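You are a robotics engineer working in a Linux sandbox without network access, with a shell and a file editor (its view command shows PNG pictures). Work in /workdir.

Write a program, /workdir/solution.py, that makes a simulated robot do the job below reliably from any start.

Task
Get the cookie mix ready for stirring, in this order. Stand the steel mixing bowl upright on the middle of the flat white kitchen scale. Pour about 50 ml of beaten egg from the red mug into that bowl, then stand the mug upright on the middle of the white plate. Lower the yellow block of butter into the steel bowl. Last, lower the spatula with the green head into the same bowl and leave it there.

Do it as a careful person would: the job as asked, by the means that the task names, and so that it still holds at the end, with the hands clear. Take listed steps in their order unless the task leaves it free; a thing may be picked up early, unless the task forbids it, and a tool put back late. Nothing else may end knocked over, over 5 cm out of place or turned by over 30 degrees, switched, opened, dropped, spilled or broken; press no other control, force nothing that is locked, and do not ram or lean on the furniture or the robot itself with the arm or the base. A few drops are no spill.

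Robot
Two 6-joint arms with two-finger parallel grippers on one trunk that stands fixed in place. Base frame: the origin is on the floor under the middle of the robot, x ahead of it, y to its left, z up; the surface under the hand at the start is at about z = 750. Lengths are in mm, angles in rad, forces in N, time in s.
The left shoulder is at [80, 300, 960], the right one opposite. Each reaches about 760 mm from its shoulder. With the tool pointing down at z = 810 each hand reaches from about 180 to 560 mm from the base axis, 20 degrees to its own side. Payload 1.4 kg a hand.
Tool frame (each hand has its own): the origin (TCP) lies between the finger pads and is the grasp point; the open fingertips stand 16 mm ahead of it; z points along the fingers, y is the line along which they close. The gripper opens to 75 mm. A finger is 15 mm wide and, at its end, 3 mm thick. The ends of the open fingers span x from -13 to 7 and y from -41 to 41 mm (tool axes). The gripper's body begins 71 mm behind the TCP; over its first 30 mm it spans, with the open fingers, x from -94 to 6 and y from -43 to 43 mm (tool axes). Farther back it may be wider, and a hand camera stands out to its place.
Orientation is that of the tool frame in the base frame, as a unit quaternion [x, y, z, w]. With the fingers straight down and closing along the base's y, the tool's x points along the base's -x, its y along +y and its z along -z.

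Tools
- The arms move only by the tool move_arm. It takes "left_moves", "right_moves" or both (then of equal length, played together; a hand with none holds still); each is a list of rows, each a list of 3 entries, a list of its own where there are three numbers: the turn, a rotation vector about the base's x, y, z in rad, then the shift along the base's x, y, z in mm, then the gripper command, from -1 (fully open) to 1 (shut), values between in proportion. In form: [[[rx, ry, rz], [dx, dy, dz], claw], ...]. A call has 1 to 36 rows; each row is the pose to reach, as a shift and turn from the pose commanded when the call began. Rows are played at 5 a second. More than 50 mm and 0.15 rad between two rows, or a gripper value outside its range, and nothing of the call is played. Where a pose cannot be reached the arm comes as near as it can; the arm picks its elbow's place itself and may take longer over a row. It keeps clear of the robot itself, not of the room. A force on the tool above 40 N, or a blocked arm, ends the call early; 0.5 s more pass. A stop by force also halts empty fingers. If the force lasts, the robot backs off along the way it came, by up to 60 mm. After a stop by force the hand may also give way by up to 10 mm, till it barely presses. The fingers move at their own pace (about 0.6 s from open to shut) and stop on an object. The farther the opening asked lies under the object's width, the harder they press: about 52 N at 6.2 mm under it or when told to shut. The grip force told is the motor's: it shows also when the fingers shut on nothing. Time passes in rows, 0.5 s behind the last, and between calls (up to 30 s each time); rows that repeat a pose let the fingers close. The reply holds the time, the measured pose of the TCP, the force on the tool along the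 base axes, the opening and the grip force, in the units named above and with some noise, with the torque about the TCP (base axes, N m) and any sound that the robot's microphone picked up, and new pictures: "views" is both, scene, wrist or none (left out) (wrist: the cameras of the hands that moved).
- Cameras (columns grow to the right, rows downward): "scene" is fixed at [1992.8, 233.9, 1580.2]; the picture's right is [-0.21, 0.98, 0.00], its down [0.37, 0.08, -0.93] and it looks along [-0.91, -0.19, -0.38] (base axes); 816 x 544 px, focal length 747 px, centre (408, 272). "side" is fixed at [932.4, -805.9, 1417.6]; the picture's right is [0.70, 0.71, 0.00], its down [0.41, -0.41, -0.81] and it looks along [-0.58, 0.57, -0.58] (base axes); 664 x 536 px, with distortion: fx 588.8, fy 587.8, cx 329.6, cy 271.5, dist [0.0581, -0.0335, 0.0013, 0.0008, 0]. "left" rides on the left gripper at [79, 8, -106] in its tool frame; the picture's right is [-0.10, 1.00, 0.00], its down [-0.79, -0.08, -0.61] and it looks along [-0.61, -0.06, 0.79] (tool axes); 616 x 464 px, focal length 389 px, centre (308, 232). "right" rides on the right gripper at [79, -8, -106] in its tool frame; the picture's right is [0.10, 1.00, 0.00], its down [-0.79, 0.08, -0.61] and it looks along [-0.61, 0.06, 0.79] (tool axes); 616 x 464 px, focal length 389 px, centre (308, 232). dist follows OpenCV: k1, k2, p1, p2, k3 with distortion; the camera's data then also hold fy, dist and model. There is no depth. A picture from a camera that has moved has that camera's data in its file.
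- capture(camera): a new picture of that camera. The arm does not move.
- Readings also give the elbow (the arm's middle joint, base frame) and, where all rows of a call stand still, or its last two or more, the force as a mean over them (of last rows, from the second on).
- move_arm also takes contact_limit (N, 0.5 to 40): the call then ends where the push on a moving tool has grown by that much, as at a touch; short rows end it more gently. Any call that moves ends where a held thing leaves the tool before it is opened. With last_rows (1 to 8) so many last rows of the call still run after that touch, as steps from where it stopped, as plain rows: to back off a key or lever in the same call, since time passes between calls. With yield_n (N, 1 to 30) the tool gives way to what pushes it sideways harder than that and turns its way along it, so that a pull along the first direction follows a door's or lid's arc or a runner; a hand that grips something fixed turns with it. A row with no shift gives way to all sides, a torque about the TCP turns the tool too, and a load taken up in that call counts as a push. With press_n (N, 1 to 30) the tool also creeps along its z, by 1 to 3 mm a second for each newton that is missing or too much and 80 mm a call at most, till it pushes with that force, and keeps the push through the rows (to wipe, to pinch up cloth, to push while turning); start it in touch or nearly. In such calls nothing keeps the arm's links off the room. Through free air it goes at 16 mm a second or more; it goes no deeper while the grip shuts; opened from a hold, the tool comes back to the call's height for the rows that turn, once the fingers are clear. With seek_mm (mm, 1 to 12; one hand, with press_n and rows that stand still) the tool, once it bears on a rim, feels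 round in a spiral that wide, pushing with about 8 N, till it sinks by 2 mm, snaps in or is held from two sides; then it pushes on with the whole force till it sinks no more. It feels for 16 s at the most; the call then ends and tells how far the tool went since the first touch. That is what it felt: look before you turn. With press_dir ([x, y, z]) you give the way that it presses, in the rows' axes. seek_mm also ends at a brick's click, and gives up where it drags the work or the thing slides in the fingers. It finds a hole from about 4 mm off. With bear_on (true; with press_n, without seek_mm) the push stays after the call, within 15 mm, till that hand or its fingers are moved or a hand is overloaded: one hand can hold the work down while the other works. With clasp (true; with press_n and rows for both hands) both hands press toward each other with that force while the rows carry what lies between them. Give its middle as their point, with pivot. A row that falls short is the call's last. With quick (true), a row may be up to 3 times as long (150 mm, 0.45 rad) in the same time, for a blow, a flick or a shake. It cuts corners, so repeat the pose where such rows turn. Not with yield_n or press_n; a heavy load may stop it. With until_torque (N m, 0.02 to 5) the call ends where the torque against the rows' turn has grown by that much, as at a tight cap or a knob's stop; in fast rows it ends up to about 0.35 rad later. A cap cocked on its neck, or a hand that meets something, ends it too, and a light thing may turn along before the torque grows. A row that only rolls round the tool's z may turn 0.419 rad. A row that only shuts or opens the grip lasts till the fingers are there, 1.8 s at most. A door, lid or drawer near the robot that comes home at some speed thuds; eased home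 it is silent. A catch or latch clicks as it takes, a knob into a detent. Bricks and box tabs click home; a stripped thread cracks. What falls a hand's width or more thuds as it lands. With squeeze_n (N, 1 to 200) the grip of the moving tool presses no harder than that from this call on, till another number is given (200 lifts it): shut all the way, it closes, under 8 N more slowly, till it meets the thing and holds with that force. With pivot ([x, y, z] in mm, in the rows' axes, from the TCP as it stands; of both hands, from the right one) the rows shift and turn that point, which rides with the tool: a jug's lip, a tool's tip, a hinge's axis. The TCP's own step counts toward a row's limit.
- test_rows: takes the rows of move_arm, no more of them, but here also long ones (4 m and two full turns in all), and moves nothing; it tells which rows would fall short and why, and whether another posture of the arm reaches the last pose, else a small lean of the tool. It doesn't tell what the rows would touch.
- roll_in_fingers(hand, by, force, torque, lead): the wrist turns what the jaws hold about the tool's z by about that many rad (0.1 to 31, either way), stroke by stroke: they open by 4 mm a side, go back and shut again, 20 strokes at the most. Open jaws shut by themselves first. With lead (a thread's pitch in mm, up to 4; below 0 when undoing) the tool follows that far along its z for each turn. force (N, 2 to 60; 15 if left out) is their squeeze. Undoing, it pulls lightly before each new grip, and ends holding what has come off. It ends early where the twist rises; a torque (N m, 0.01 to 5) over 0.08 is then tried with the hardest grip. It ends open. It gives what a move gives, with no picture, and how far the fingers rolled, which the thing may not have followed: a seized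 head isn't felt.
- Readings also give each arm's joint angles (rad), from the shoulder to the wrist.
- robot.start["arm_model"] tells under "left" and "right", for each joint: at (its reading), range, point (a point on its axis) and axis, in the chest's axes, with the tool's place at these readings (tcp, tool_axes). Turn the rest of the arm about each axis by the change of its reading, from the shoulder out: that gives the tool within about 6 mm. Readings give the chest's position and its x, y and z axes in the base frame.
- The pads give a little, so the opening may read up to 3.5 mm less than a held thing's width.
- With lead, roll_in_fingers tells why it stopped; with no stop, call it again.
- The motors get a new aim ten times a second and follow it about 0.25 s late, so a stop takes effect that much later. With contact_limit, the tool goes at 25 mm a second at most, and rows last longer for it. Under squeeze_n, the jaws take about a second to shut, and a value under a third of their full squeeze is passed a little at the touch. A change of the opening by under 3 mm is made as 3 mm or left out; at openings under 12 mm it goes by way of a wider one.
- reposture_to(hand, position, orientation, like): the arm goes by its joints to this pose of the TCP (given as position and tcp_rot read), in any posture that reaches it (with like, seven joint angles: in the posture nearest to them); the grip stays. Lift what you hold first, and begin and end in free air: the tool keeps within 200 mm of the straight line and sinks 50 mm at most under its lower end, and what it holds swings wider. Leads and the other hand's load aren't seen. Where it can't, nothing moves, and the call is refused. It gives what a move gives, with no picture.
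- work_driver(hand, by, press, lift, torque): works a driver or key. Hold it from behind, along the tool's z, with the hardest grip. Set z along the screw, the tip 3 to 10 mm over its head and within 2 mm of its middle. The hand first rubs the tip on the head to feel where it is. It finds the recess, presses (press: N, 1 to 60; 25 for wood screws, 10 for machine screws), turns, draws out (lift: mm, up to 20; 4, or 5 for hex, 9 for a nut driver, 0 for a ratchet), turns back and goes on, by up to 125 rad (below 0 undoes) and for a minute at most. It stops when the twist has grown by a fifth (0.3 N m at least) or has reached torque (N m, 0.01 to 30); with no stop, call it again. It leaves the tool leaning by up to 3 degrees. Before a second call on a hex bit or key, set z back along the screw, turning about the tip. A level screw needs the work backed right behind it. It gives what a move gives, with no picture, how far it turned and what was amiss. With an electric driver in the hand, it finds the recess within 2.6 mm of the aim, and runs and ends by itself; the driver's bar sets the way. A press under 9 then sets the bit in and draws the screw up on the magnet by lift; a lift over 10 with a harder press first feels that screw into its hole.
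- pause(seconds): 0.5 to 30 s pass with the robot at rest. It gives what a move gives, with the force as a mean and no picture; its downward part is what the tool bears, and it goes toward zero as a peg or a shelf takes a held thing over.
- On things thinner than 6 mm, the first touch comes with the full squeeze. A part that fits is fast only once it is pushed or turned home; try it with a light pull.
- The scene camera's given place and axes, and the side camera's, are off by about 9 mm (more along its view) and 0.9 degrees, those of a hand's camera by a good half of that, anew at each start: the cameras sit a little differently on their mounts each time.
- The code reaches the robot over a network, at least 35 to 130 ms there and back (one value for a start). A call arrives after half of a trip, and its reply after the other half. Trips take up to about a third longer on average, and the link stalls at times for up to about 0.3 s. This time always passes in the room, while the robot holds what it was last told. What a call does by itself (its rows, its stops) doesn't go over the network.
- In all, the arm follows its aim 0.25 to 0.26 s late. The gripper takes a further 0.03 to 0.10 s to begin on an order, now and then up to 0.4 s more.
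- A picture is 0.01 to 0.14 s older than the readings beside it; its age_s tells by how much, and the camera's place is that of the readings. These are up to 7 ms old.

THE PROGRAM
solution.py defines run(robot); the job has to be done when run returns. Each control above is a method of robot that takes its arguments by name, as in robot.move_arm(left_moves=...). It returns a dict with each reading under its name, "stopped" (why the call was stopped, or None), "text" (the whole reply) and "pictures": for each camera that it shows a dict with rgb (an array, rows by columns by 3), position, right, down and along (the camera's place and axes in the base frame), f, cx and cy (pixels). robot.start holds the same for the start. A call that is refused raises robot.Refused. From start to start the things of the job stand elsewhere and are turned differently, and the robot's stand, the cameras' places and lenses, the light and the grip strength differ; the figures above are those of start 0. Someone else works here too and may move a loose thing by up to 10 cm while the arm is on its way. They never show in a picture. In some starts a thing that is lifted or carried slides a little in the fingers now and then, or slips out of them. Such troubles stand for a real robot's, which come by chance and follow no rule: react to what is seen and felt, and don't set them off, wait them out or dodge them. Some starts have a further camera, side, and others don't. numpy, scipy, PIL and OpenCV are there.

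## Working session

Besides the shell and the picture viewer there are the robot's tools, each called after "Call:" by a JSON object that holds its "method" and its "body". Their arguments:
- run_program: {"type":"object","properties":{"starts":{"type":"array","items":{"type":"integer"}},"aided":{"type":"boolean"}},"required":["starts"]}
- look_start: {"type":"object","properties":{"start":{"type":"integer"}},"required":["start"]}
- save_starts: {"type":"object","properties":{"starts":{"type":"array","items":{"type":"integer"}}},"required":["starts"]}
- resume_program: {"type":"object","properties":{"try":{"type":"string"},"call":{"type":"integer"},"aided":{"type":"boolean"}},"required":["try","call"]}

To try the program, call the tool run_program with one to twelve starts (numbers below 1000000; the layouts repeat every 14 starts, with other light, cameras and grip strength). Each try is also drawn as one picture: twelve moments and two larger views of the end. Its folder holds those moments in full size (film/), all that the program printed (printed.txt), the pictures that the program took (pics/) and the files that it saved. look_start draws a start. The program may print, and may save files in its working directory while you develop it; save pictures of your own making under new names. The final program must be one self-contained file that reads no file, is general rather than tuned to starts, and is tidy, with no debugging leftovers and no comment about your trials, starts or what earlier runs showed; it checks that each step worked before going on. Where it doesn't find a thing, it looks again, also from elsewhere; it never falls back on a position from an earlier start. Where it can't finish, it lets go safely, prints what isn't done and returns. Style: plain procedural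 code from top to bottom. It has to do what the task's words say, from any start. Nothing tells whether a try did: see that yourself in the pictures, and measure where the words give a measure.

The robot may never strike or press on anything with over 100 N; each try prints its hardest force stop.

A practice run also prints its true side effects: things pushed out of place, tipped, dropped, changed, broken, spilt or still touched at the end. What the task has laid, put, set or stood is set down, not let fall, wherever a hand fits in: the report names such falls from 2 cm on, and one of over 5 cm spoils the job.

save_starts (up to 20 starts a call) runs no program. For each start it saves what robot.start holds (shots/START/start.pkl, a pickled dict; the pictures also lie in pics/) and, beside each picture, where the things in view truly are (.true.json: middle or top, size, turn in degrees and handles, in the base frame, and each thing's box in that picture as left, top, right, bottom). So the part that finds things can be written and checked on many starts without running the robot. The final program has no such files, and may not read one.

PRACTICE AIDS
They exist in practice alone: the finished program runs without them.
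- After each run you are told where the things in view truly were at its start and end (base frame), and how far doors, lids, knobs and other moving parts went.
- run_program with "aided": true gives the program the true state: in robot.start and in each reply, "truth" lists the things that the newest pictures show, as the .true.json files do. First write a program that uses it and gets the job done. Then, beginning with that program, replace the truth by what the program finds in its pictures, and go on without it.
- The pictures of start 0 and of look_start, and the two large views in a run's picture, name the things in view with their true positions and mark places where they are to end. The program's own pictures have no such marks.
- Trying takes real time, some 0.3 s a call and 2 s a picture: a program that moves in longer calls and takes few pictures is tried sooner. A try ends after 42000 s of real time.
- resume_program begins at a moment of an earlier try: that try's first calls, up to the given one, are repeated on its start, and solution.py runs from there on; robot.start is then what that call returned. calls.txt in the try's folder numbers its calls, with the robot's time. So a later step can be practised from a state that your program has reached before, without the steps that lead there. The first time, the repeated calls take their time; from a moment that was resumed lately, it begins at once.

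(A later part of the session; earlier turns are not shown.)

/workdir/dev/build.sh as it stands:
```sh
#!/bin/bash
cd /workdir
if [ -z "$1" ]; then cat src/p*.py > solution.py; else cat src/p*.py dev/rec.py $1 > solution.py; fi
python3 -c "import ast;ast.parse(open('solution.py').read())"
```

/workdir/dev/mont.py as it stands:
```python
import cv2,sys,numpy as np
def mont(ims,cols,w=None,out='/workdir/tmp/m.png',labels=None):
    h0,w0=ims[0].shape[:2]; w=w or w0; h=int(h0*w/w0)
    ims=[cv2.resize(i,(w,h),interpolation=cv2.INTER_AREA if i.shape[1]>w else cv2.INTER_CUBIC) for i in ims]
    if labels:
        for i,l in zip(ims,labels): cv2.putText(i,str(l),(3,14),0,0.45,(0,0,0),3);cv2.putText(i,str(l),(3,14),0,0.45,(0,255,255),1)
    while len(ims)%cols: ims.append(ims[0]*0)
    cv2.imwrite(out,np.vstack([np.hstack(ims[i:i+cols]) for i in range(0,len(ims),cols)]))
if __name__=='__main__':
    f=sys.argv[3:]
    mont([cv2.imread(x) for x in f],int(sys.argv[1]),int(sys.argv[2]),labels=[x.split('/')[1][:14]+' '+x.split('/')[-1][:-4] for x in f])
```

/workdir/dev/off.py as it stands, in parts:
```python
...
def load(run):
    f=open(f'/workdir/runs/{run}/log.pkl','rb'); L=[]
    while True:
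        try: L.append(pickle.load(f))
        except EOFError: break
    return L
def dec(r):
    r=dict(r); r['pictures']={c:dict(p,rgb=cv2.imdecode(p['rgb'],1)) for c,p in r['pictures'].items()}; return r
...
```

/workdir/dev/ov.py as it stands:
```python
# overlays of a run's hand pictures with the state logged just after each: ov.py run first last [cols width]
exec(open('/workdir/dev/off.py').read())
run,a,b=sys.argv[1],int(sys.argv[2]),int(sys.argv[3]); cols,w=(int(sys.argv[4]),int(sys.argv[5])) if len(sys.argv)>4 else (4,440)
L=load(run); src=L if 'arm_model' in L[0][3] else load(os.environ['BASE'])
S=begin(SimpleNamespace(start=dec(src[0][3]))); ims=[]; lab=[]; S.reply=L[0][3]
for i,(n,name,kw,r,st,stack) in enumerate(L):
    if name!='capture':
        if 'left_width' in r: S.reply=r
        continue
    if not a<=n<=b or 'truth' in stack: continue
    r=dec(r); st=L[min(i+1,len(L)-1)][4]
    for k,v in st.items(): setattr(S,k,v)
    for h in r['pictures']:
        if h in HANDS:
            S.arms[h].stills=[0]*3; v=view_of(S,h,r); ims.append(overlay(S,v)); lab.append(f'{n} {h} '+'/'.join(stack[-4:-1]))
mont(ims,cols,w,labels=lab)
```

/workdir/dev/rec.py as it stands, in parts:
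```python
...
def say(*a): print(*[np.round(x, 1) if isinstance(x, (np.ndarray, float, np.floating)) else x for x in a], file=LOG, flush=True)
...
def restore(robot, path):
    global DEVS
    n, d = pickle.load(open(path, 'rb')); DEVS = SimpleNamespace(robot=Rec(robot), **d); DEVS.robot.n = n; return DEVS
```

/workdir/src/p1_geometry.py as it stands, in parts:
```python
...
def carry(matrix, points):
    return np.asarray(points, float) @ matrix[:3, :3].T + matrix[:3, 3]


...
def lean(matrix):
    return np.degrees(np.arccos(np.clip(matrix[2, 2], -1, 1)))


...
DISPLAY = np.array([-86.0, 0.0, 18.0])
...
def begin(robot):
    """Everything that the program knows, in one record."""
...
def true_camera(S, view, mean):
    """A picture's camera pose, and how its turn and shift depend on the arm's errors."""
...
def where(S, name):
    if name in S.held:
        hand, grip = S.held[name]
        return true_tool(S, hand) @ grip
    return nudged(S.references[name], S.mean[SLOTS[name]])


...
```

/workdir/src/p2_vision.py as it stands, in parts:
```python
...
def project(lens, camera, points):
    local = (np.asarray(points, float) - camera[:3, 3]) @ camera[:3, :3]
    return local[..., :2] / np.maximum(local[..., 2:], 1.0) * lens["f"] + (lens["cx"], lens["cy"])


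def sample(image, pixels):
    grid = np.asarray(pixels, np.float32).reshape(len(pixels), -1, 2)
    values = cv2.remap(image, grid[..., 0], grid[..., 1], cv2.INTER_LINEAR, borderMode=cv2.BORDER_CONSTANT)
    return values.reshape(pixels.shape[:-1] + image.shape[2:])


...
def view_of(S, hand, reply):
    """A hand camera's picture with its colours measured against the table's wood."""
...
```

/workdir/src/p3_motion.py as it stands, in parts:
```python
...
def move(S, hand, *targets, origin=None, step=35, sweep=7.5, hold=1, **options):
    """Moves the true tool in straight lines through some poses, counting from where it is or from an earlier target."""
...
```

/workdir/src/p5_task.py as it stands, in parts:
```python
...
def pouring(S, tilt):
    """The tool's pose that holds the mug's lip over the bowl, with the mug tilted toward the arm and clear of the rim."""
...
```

```bash
cd /workdir; sed 's/_run_module_as_main\///; s/_run_code\///' runs/008_start3/out.txt | cut -c1-150 | tail -n +14; python3 dev/ov.py 008_start3 40 72 5 380
```

```text
CHECKPOINT survey 19
  #20 look_closely/look/travel l 6 t 34.1 [475.3, 224.1, 1017.9] F [-5.1, 1.0, -2.6] w 75.0 0.1 
  #22 take/travel l 16 t 37.9 [438.3, 226.6, 909.4] F [2.8, -0.2, 1.8] w 75.0 0.0 
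  #24 take/move l 6 t 39.8 [451.6, 225.3, 879.5] F [-0.2, 0.2, 1.3] w 42.0 0.1 
  #25 take/settle/move l 2 t 40.8 [451.2, 224.4, 875.0] F [0.6, 0.2, 2.0] w 42.0 0.1 
  #26 take/settle/move l 2 t 41.7 [447.6, 223.2, 869.8] F [0.4, 0.6, 1.1] w 42.0 0.1 
  #27 take/settle/move l 2 t 42.6 [447.5, 224.0, 869.7] F [-1.6, 0.2, -1.4] w 42.0 0.1 
  #28 take/move l 9 t 45.3 [463.1, 218.5, 835.6] F [-0.9, 0.6, 1.7] w 42.0 0.0 
  #29 take/settle/move l 2 t 46.2 [463.6, 219.5, 832.1] F [-2.4, -0.4, 1.2] w 42.0 0.1 
  #30 take/set_claw l 2 t 47.4 [466.4, 216.8, 832.5] F [-2.0, -1.2, 0.7] w 9.8 56.4 
True
  #31 carry_bowl/lift/move l 11 t 50.1 [459.6, 218.8, 853.5] F [-3.2, 0.0, -12.9] w 10.0 57.1 
  #33 carry_bowl/hover/move l 7 t 52.2 [469.2, 204.7, 866.5] F [3.8, 0.1, -11.3] w 10.0 56.8 
  #35 carry_bowl/hover/move l 7 t 54.2 [470.0, 207.1, 868.1] F [5.0, 0.0, -9.9] w 10.0 57.2 
  #37 carry_bowl/move l 17 t 58.3 [309.3, 116.6, 873.8] F [2.5, -1.1, -8.4] w 10.0 57.0 
  #39 carry_bowl/hover/move l 3 t 59.6 [307.2, 114.6, 872.4] F [0.2, 0.8, -6.4] w 10.0 57.3 
  #41 carry_bowl/hover/move l 3 t 60.9 [307.4, 116.7, 867.3] F [-0.7, -0.6, -7.3] w 10.0 56.8 
   scale [ 4.5 -4.6  3.1]
  #43 carry_bowl/settle/move l 2 t 62.0 [309.1, 115.7, 862.7] F [-4.7, 1.8, -9.4] w 10.0 57.4 
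  #44 carry_bowl/settle/move l 2 t 62.9 [315.2, 111.4, 866.8] F [-3.8, 2.7, -10.0] w 10.0 56.8 
   TRUE bowl [403.0, 53.0, 841.0] yaw -114.0 tilt 6 [775.0, 908.0]
  #46 carry_bowl/move l 6 t 64.7 [319.6, 109.2, 857.8] F [0.2, 0.2, -6.4] w 10.0 56.5 
   TRUE bowl [408.0, 51.0, 834.0] yaw -114.0 tilt 6 [766.0, 901.0]
  #48 carry_bowl/release/unload l 10 t 67.3 [311.4, 115.5, 849.5] F [-0.2, -0.7, 0.3] w 9.9 56.8 
  #49 carry_bowl/release/set_claw l 2 t 68.5 [316.0, 113.4, 851.6] F [-0.4, -0.1, -0.6] w 41.9 0.1 
  #50 release/withdraw/move l 8 t 70.7 [287.1, 128.8, 926.2] F [-0.2, 0.3, -1.5] w 41.9 0.1 
   TRUE bowl [403.0, 57.0, 819.0] yaw -114.0 tilt 0 [768.0, 869.0]
  #52 look_closely/look/travel l 15 t 74.4 [324.1, 117.0, 1039.4] F [-2.4, 2.6, -2.8] w 74.9 0.0 
[400.8  54.3 768. ] [393.3  51.6 768.1]
  #54 travel l 12 t 77.5 [305.1, 417.5, 988.7] F [-1.1, -0.8, -0.1] w 74.9 0.2 
CHECKPOINT placed 54
  #55 look_closely/look/travel r 12 t 80.4 [332.2, -145.2, 954.8] F [-3.8, -3.0, -0.8] w 75.0 0.1 
  #57 take/travel r 9 t 83.0 [298.1, -168.6, 918.4] F [2.0, 1.4, 0.3] w 75.0 0.0 
  #59 take/move r 6 t 84.8 [299.0, -175.3, 880.9] F [-0.2, 0.2, 1.2] w 31.7 0.1 
  #60 take/settle/move r 2 t 85.8 [298.8, -175.2, 878.1] F [-0.2, 0.9, 1.0] w 31.7 0.1 
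  #61 take/move r 9 t 88.5 [299.1, -173.0, 833.5] F [-0.2, -0.9, 2.1] w 31.7 0.0 
  #62 take/set_claw r 2 t 89.8 [299.7, -172.2, 833.5] F [-1.0, -1.6, 2.6] w 7.9 57.6 
True
   grip mug [ 4.  36.2 80.9] z [  -0.3    0.1 -100. ] at [ 318.9 -144.4  750.3] lean 0.2
   TRUE mug [310.0, -138.0, 799.0] yaw 147.0 tilt 2 [749.0, 848.0]
CHECKPOINT mug 63
  #64 lift/move r 6 t 91.6 [294.5, -174.8, 854.3] F [-0.9, -0.2, -6.3] w 7.9 57.2 
True
   grip mug [ 4.9 35.7 82.2] z [  -2.5    0.5 -100. ] at [ 313.2 -149.   769.5] lean 2.4
   TRUE mug [304.0, -141.0, 818.0] yaw 147.0 tilt 2 [768.0, 868.0]
  #67 travel l 12 t 95.4 [272.7, 201.0, 851.6] F [0.0, 0.6, 1.6] w 74.9 0.0 
  #69 travel r 15 t 99.2 [341.8, -143.4, 982.1] F [0.8, -0.2, -3.7] w 7.9 57.1 
  #70 travel r 14 t 102.5 [422.1, -45.4, 987.7] F [-7.1, -6.2, -9.1] w 7.9 56.8 
  #71 travel r 16 t 106.2 [453.9, 109.5, 1012.9] F [-4.7, -6.0, -7.2] w 7.9 57.1 
  #72 settle/move r 2 t 107.2 [450.9, 110.7, 996.1] F [3.7, 4.2, -2.0] w 7.9 57.2 
  #73 settle/move r 2 t 108.1 [451.1, 111.9, 997.7] F [2.6, 1.8, -4.4] w 7.9 56.8 
  #74 settle/move r 2 t 109.1 [451.3, 111.0, 1004.5] F [6.5, 7.2, -2.2] w 7.9 57.4 
True
   grip mug [ 4.2 36.6 81.4] z [  -2.7    0.9 -100. ] at [456.8 110.1 906.6] lean 30.0
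   TRUE mug [456.0, 84.0, 946.0] yaw -36.0 tilt 29 [882.0, 1009.0]
CHECKPOINT over 76
  #78 move r 6 t 111.1 [450.7, 109.8, 1006.7] F [5.1, 5.2, -1.9] w 7.9 56.7 
tilt 34 33.8
  #80 move r 6 t 112.9 [450.1, 108.6, 1008.0] F [4.3, 4.4, -2.8] w 7.9 56.3 
tilt 38 37.7
  #82 move r 6 t 114.7 [446.6, 104.8, 1008.4] F [3.5, 4.6, -2.5] w 7.9 56.5 
tilt 42 41.6
  #84 move r 6 t 116.5 [444.8, 102.8, 1009.8] F [2.8, 2.9, -3.2] w 7.9 56.5 
tilt 46 45.4
  #86 move r 6 t 118.3 [443.3, 100.5, 1008.5] F [3.7, 4.3, -3.6] w 7.9 56.4 
tilt 50 49.6
  #88 move r 6 t 120.2 [440.7, 96.8, 1006.8] F [4.4, 3.9, -3.0] w 7.9 56.5 
tilt 54 53.7
  #90 move r 6 t 122.0 [438.5, 94.4, 1004.4] F [4.3, 4.1, -3.7] w 7.9 57.2 
tilt 58 57.6
  #94 move r 6 t 125.9 [435.5, 90.6, 1002.9] F [2.6, 4.3, -4.4] w 7.9 57.0 
tilt 62 61.5
  #100 move r 6 t 130.0 [432.0, 88.0, 1002.4] F [3.6, 2.6, -4.3] w 7.9 57.0 
tilt 66 65.7
  #104 move r 6 t 133.9 [429.3, 84.7, 1005.0] F [1.6, 2.6, -3.6] w 7.8 57.4 
tilt 70 70.6
  #108 move r 6 t 137.9 [425.8, 80.7, 1009.5] F [1.0, 0.6, -0.7] w 7.8 56.6 
tilt 74 75.8
  #114 move r 6 t 141.9 [423.2, 77.5, 1007.9] F [-0.3, -0.3, -2.0] w 7.8 57.0 
tilt 78 80.3
  #118 move r 6 t 145.9 [417.9, 73.3, 1005.1] F [1.0, 1.0, -0.2] w 7.8 56.8 
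tilt 82 84.4
  #122 move r 5 t 149.6 [414.1, 68.9, 1000.9] F [0.9, 0.0, -0.1] w 7.7 56.9 
tilt 86 88.6
  #126 move r 5 t 153.3 [410.1, 65.1, 995.6] F [0.7, -2.0, 0.2] w 7.7 57.4 
tilt 90 92.6
```

View /workdir/tmp/m.png

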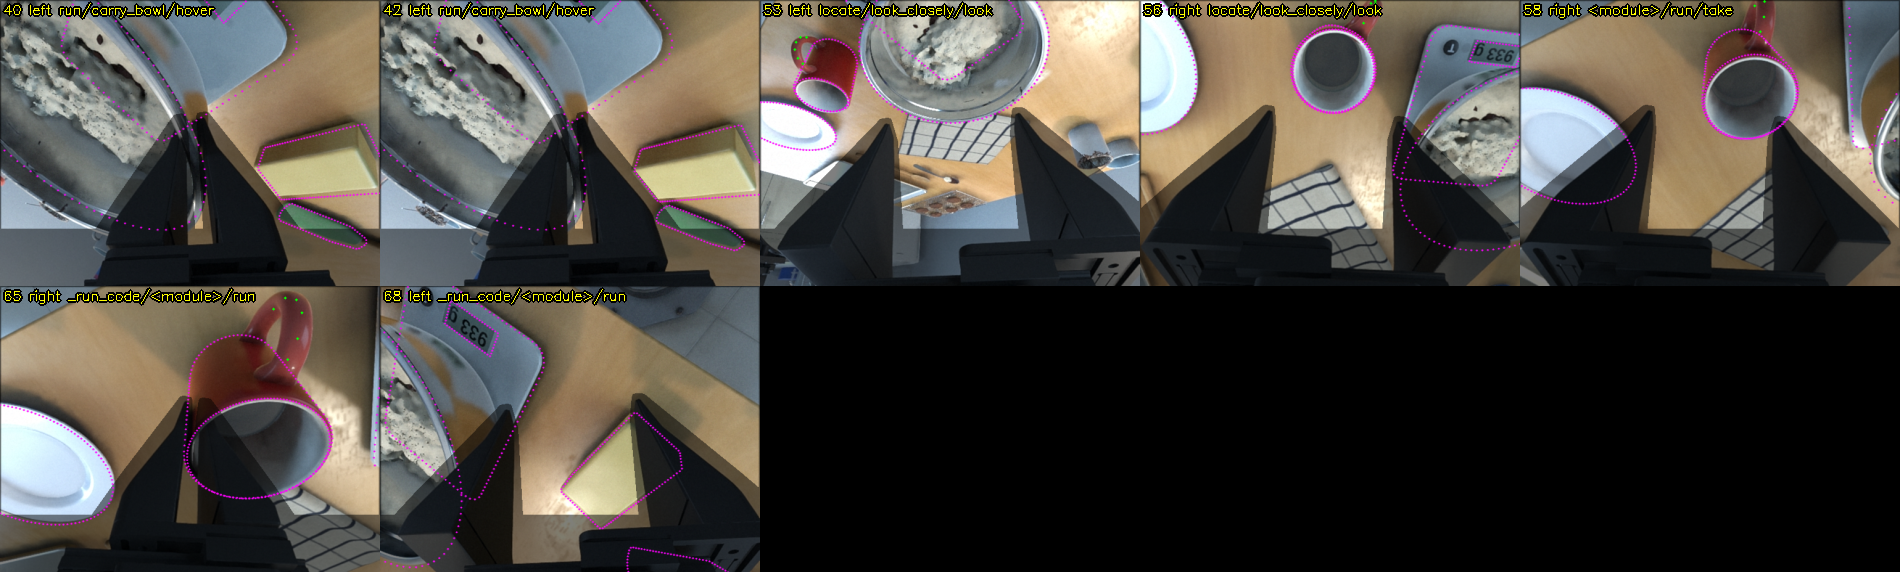

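```bash
cd /workdir; cat > tmp/t21.py <<'E'
exec(open('/workdir/dev/off.py').read())
run,a=sys.argv[1],int(sys.argv[2]); L=load(run); src=L if 'arm_model' in L[0][3] else load(os.environ['BASE']); S=begin(SimpleNamespace(start=dec(src[0][3]))); ims=[]; lab=[]; oth=[]
for i,(n,name,kw,r,st,stack) in enumerate(L):
    if name!='capture':
        if 'left_width' in r: S.reply=r
        continue
    if n<a: continue
    r=dec(r)
    for k,v in st.items(): setattr(S,k,v)
    for h in r['pictures']:
        if h!='left': oth.append(cv2.resize(r['pictures'][h]['rgb'][...,::-1],(600,460))); continue
        S.arms[h].stills=[0]*3; v=view_of(S,h,r); cam=true_camera(S,v,S.mean)[0]
        ys,xs=np.arange(36,-36,-1/3),np.arange(18,-18,-1/3); Y,X=np.meshgrid(ys,xs)
        ims.append(sample(v.lens['rgb'],project(v.lens,cam,carry(where(S,'scale'),DISPLAY+np.dstack([X,Y,0*X]))))[...,::-1].copy()); lab.append(f"{n} t{S.reply['time_s']}")
mont(ims,8,216,'/workdir/tmp/a.png',labels=lab); A=cv2.imread('/workdir/tmp/a.png')
if oth: mont(oth[-6:],3,576,'/workdir/tmp/b.png'); A=np.vstack([A,cv2.imread('/workdir/tmp/b.png')])
cv2.imwrite('/workdir/tmp/m.png',A)
E
python3 tmp/t21.py 008_start3 68
```

```text
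(no output)
```

View /workdir/tmp/m.png

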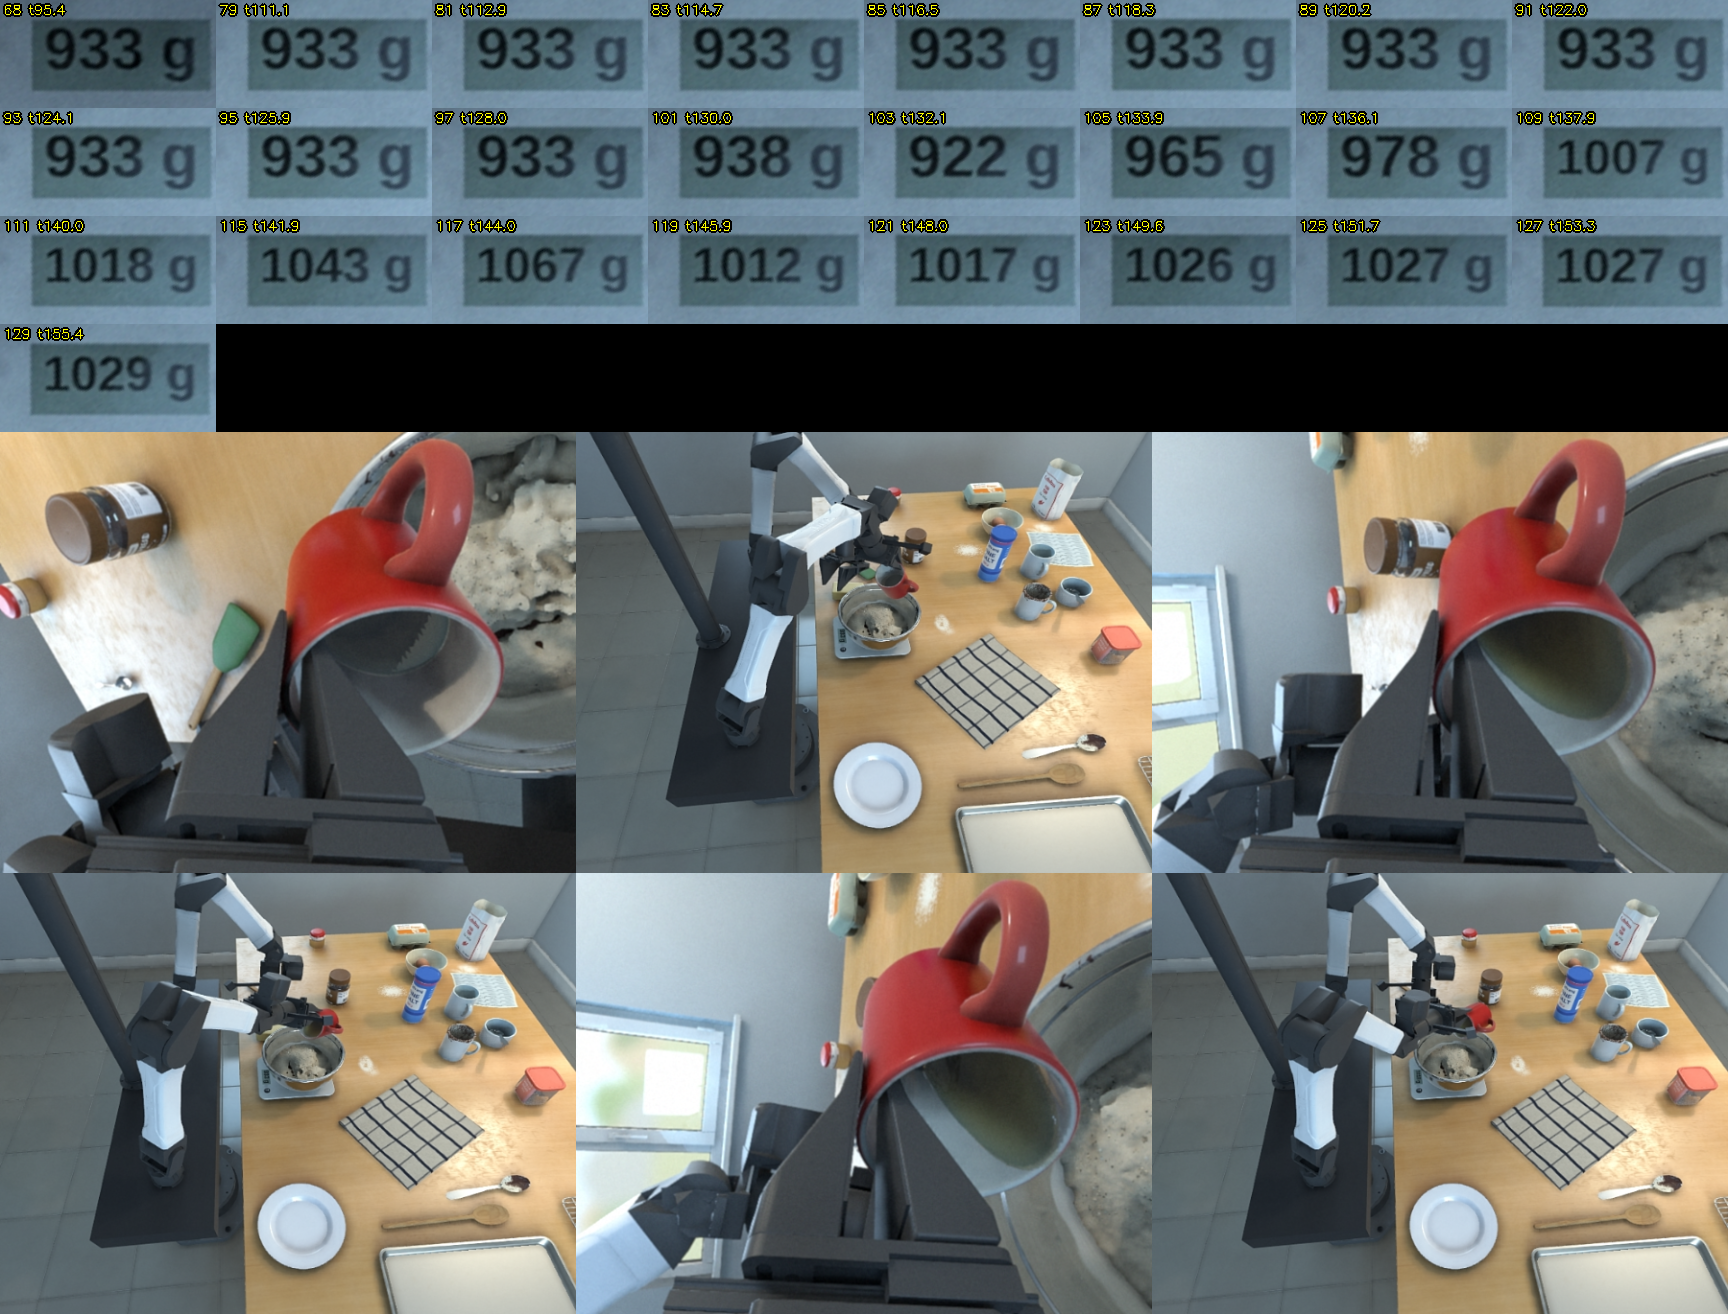

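```bash
cd /workdir; fc-list 2>/dev/null | head; find / -iname "*.ttf" -o -iname "*.otf" 2>/dev/null | head; cat > tmp/body.py <<'E'
import time
def run(robot):
    S = restore(robot, '/workdir/runs/008_start3/ck_over.pkl')
    def watch(n, dt):
        for k in range(n):
            r = S.robot.capture(camera='left'); say('cap', S.robot.n, r.get('time_s'), [(t['name'][:5], t.get('centre'), t.get('tilt')) for t in r.get('truth', []) if 'bowl' in t['name']]); time.sleep(dt)
    def go(a, b):
        move(S, 'right', *[pouring(S, t) for t in np.linspace(a, b, 4)[1:]], origin=pouring(S, a), sweep=4, hold=0); say('lean', lean(where(S, 'mug')))
    go(30, 60); watch(1, 0)
    go(60, 67); watch(23, 0.35)
    go(67, 55); watch(8, 0.35)
    go(55, 72); watch(16, 0.35)
    go(72, 55); watch(8, 0.35)
E
dev/build.sh tmp/body.py
```

```text
(no output)
```

Call:
{"method": "resume_program", "body": {"try": "008_start3", "call": 76, "aided": true}}

```text
start 3: the program ran to its end; ended at 142 s after 61 calls; force stops 0; side effects: mug tipped; mug is still touched; picture: runs/009_start3/film.png
truly, at the start (base frame, mm): steel mixing bowl middle [570.0, 200.0, 801.0], turned -90.0 degrees; kitchen scale pan top [398.0, 50.0, 768.0], turned -90.0 degrees; mug middle [307.0, -137.0, 797.0], turned 151.0 degrees; side plate middle [348.0, -410.0, 761.0], turned 67.0 degrees; butter middle [326.0, 248.0, 768.0], turned -7.0 degrees; silicone spatula middle [337.0, 429.0, 756.0], turned -51.0 degrees; lid middle [570.0, 420.0, 853.0], turned -80.0 degrees; choc spread jar middle [570.0, 420.0, 805.0], turned -80.0 degrees; kitchen scale middle [380.0, 50.0, 759.0], turned -90.0 degrees; kitchen scale tare button middle [294.0, -5.0, 769.0], slid to -0.0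 (shut 0.0, open 2.0); checked tea towel middle [679.0, -157.0, 752.0], its own corners [[620.0, -345.0, 751.0], [619.0, -344.0, 753.0], [874.0, -185.0, 753.0], [875.0, -186.0, 751.0]], 51% lying open; wooden spoon middle [680.0, -425.0, 758.0], turned 2.0 degrees; teaspoon middle [350.0, 700.0, 757.0], turned -90.0 degrees; salt drum lid middle [814.0, 305.0, 928.0], turned -65.0 degrees; salt drum middle [814.0, 305.0, 840.0], turned -65.0 degrees
truly, at the end (base frame, mm): steel mixing bowl middle [403.0, 57.0, 819.0], turned -114.0 degrees; mug middle [459.0, 89.0, 962.0], turned -38.0 degrees; side plate middle [348.0, -410.0, 761.0], turned 67.0 degrees; butter middle [326.0, 248.0, 768.0], turned -7.0 degrees; silicone spatula middle [337.0, 429.0, 756.0], turned -51.0 degrees; kitchen scale middle [380.0, 50.0, 759.0], turned -90.0 degrees; kitchen scale tare button middle [294.0, -5.0, 769.0], slid to -0.0 (shut 0.0, open 2.0); lid middle [570.0, 420.0, 853.0], turned -80.0 degrees; choc spread jar middle [570.0, 420.0, 805.0], turned -80.0 degrees; checked tea towel middle [679.0, -157.0, 752.0], its own corners [[620.0, -345.0, 751.0], [619.0, -344.0, 753.0], [874.0, -185.0, 753.0], [875.0, -186.0, 751.0]], 51% lying open; salt drum lid middle [814.0, 305.0, 928.0], turned -65.0 degrees
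truly, parts that move: kitchen scale tare button slides from 0 (shut) to 2 (open) mm: -0 at the start, -0 to -0 on the way, -0 at the end
```

```bash
cd /workdir; grep -v '^cap' runs/009_start3/out.txt | cut -c1-150; grep '^cap' runs/009_start3/out.txt | sed -n '1p;2p;3p;24p;40p'; sed -i "s/t{S.reply\['time_s'\]}/t{r.get('time_s')}/" tmp/t21.py; BASE=008_start3 python3 tmp/t21.py 009_start3 0; sed -n '1,8p;26,30p' runs/009_start3/calls.txt
```

```text
  #77 _run_code/go/move r 11 t 112.1 [436.1, 93.3, 1006.0] F [0.8, -0.9, -3.6] w 7.9 56.9 
lean 59.5
  #79 _run_code/go/move r 4 t 113.6 [431.3, 88.4, 1000.7] F [3.8, 4.4, -4.0] w 7.9 56.7 
lean 66.5
  #103 _run_code/go/move r 6 t 125.1 [435.2, 95.6, 1017.6] F [-5.5, -7.8, -6.0] w 7.8 57.3 
lean 56.4
  #112 _run_code/go/move r 7 t 130.5 [425.2, 81.9, 1003.0] F [1.7, 2.1, -1.2] w 7.8 56.8 
lean 72.3
  #129 _run_code/go/move r 7 t 139.2 [437.6, 96.8, 1021.7] F [-4.8, -6.5, -6.1] w 7.8 57.1 
lean 57.2
cap 78 None [('steel', [403.0, 57.0, 819.0], 0)]
cap 80 None [('steel', [403.0, 57.0, 819.0], 0)]
cap 81 None [('steel', [403.0, 57.0, 819.0], 0)]
cap 102 None [('steel', [403.0, 57.0, 819.0], 0)]
cap 120 None [('steel', [403.0, 57.0, 819.0], 0)]
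1 1.9 s move_arm
2 3.6 s move_arm
3 5.8 s move_arm
4 5.8 s capture
5 9.5 s move_arm
6 9.6 s capture
7 13.2 s move_arm
8 13.2 s capture
26 41.7 s move_arm
27 42.6 s move_arm
28 45.3 s move_arm
29 46.2 s move_arm
30 47.4 s move_armTraceback (most recent call last):
  File "/workdir/tmp/t21.py", line 2, in <module>
    run,a=sys.argv[1],int(sys.argv[2]); L=load(run); src=L if 'arm_model' in L[0][3] else load(os.environ['BASE']); S=begin(SimpleNamespace(start=dec(src[0][3]))); ims=[]; lab=[]; oth=[]
                                                                                                                      ~~~~~^^^^^^^^^^^^^^^^^^^^^^^^^^^^^^^^^^^^^^^
  File "<string>", line 180, in begin
  File "<string>", line 167, in arm_of
KeyError: 'left'
```

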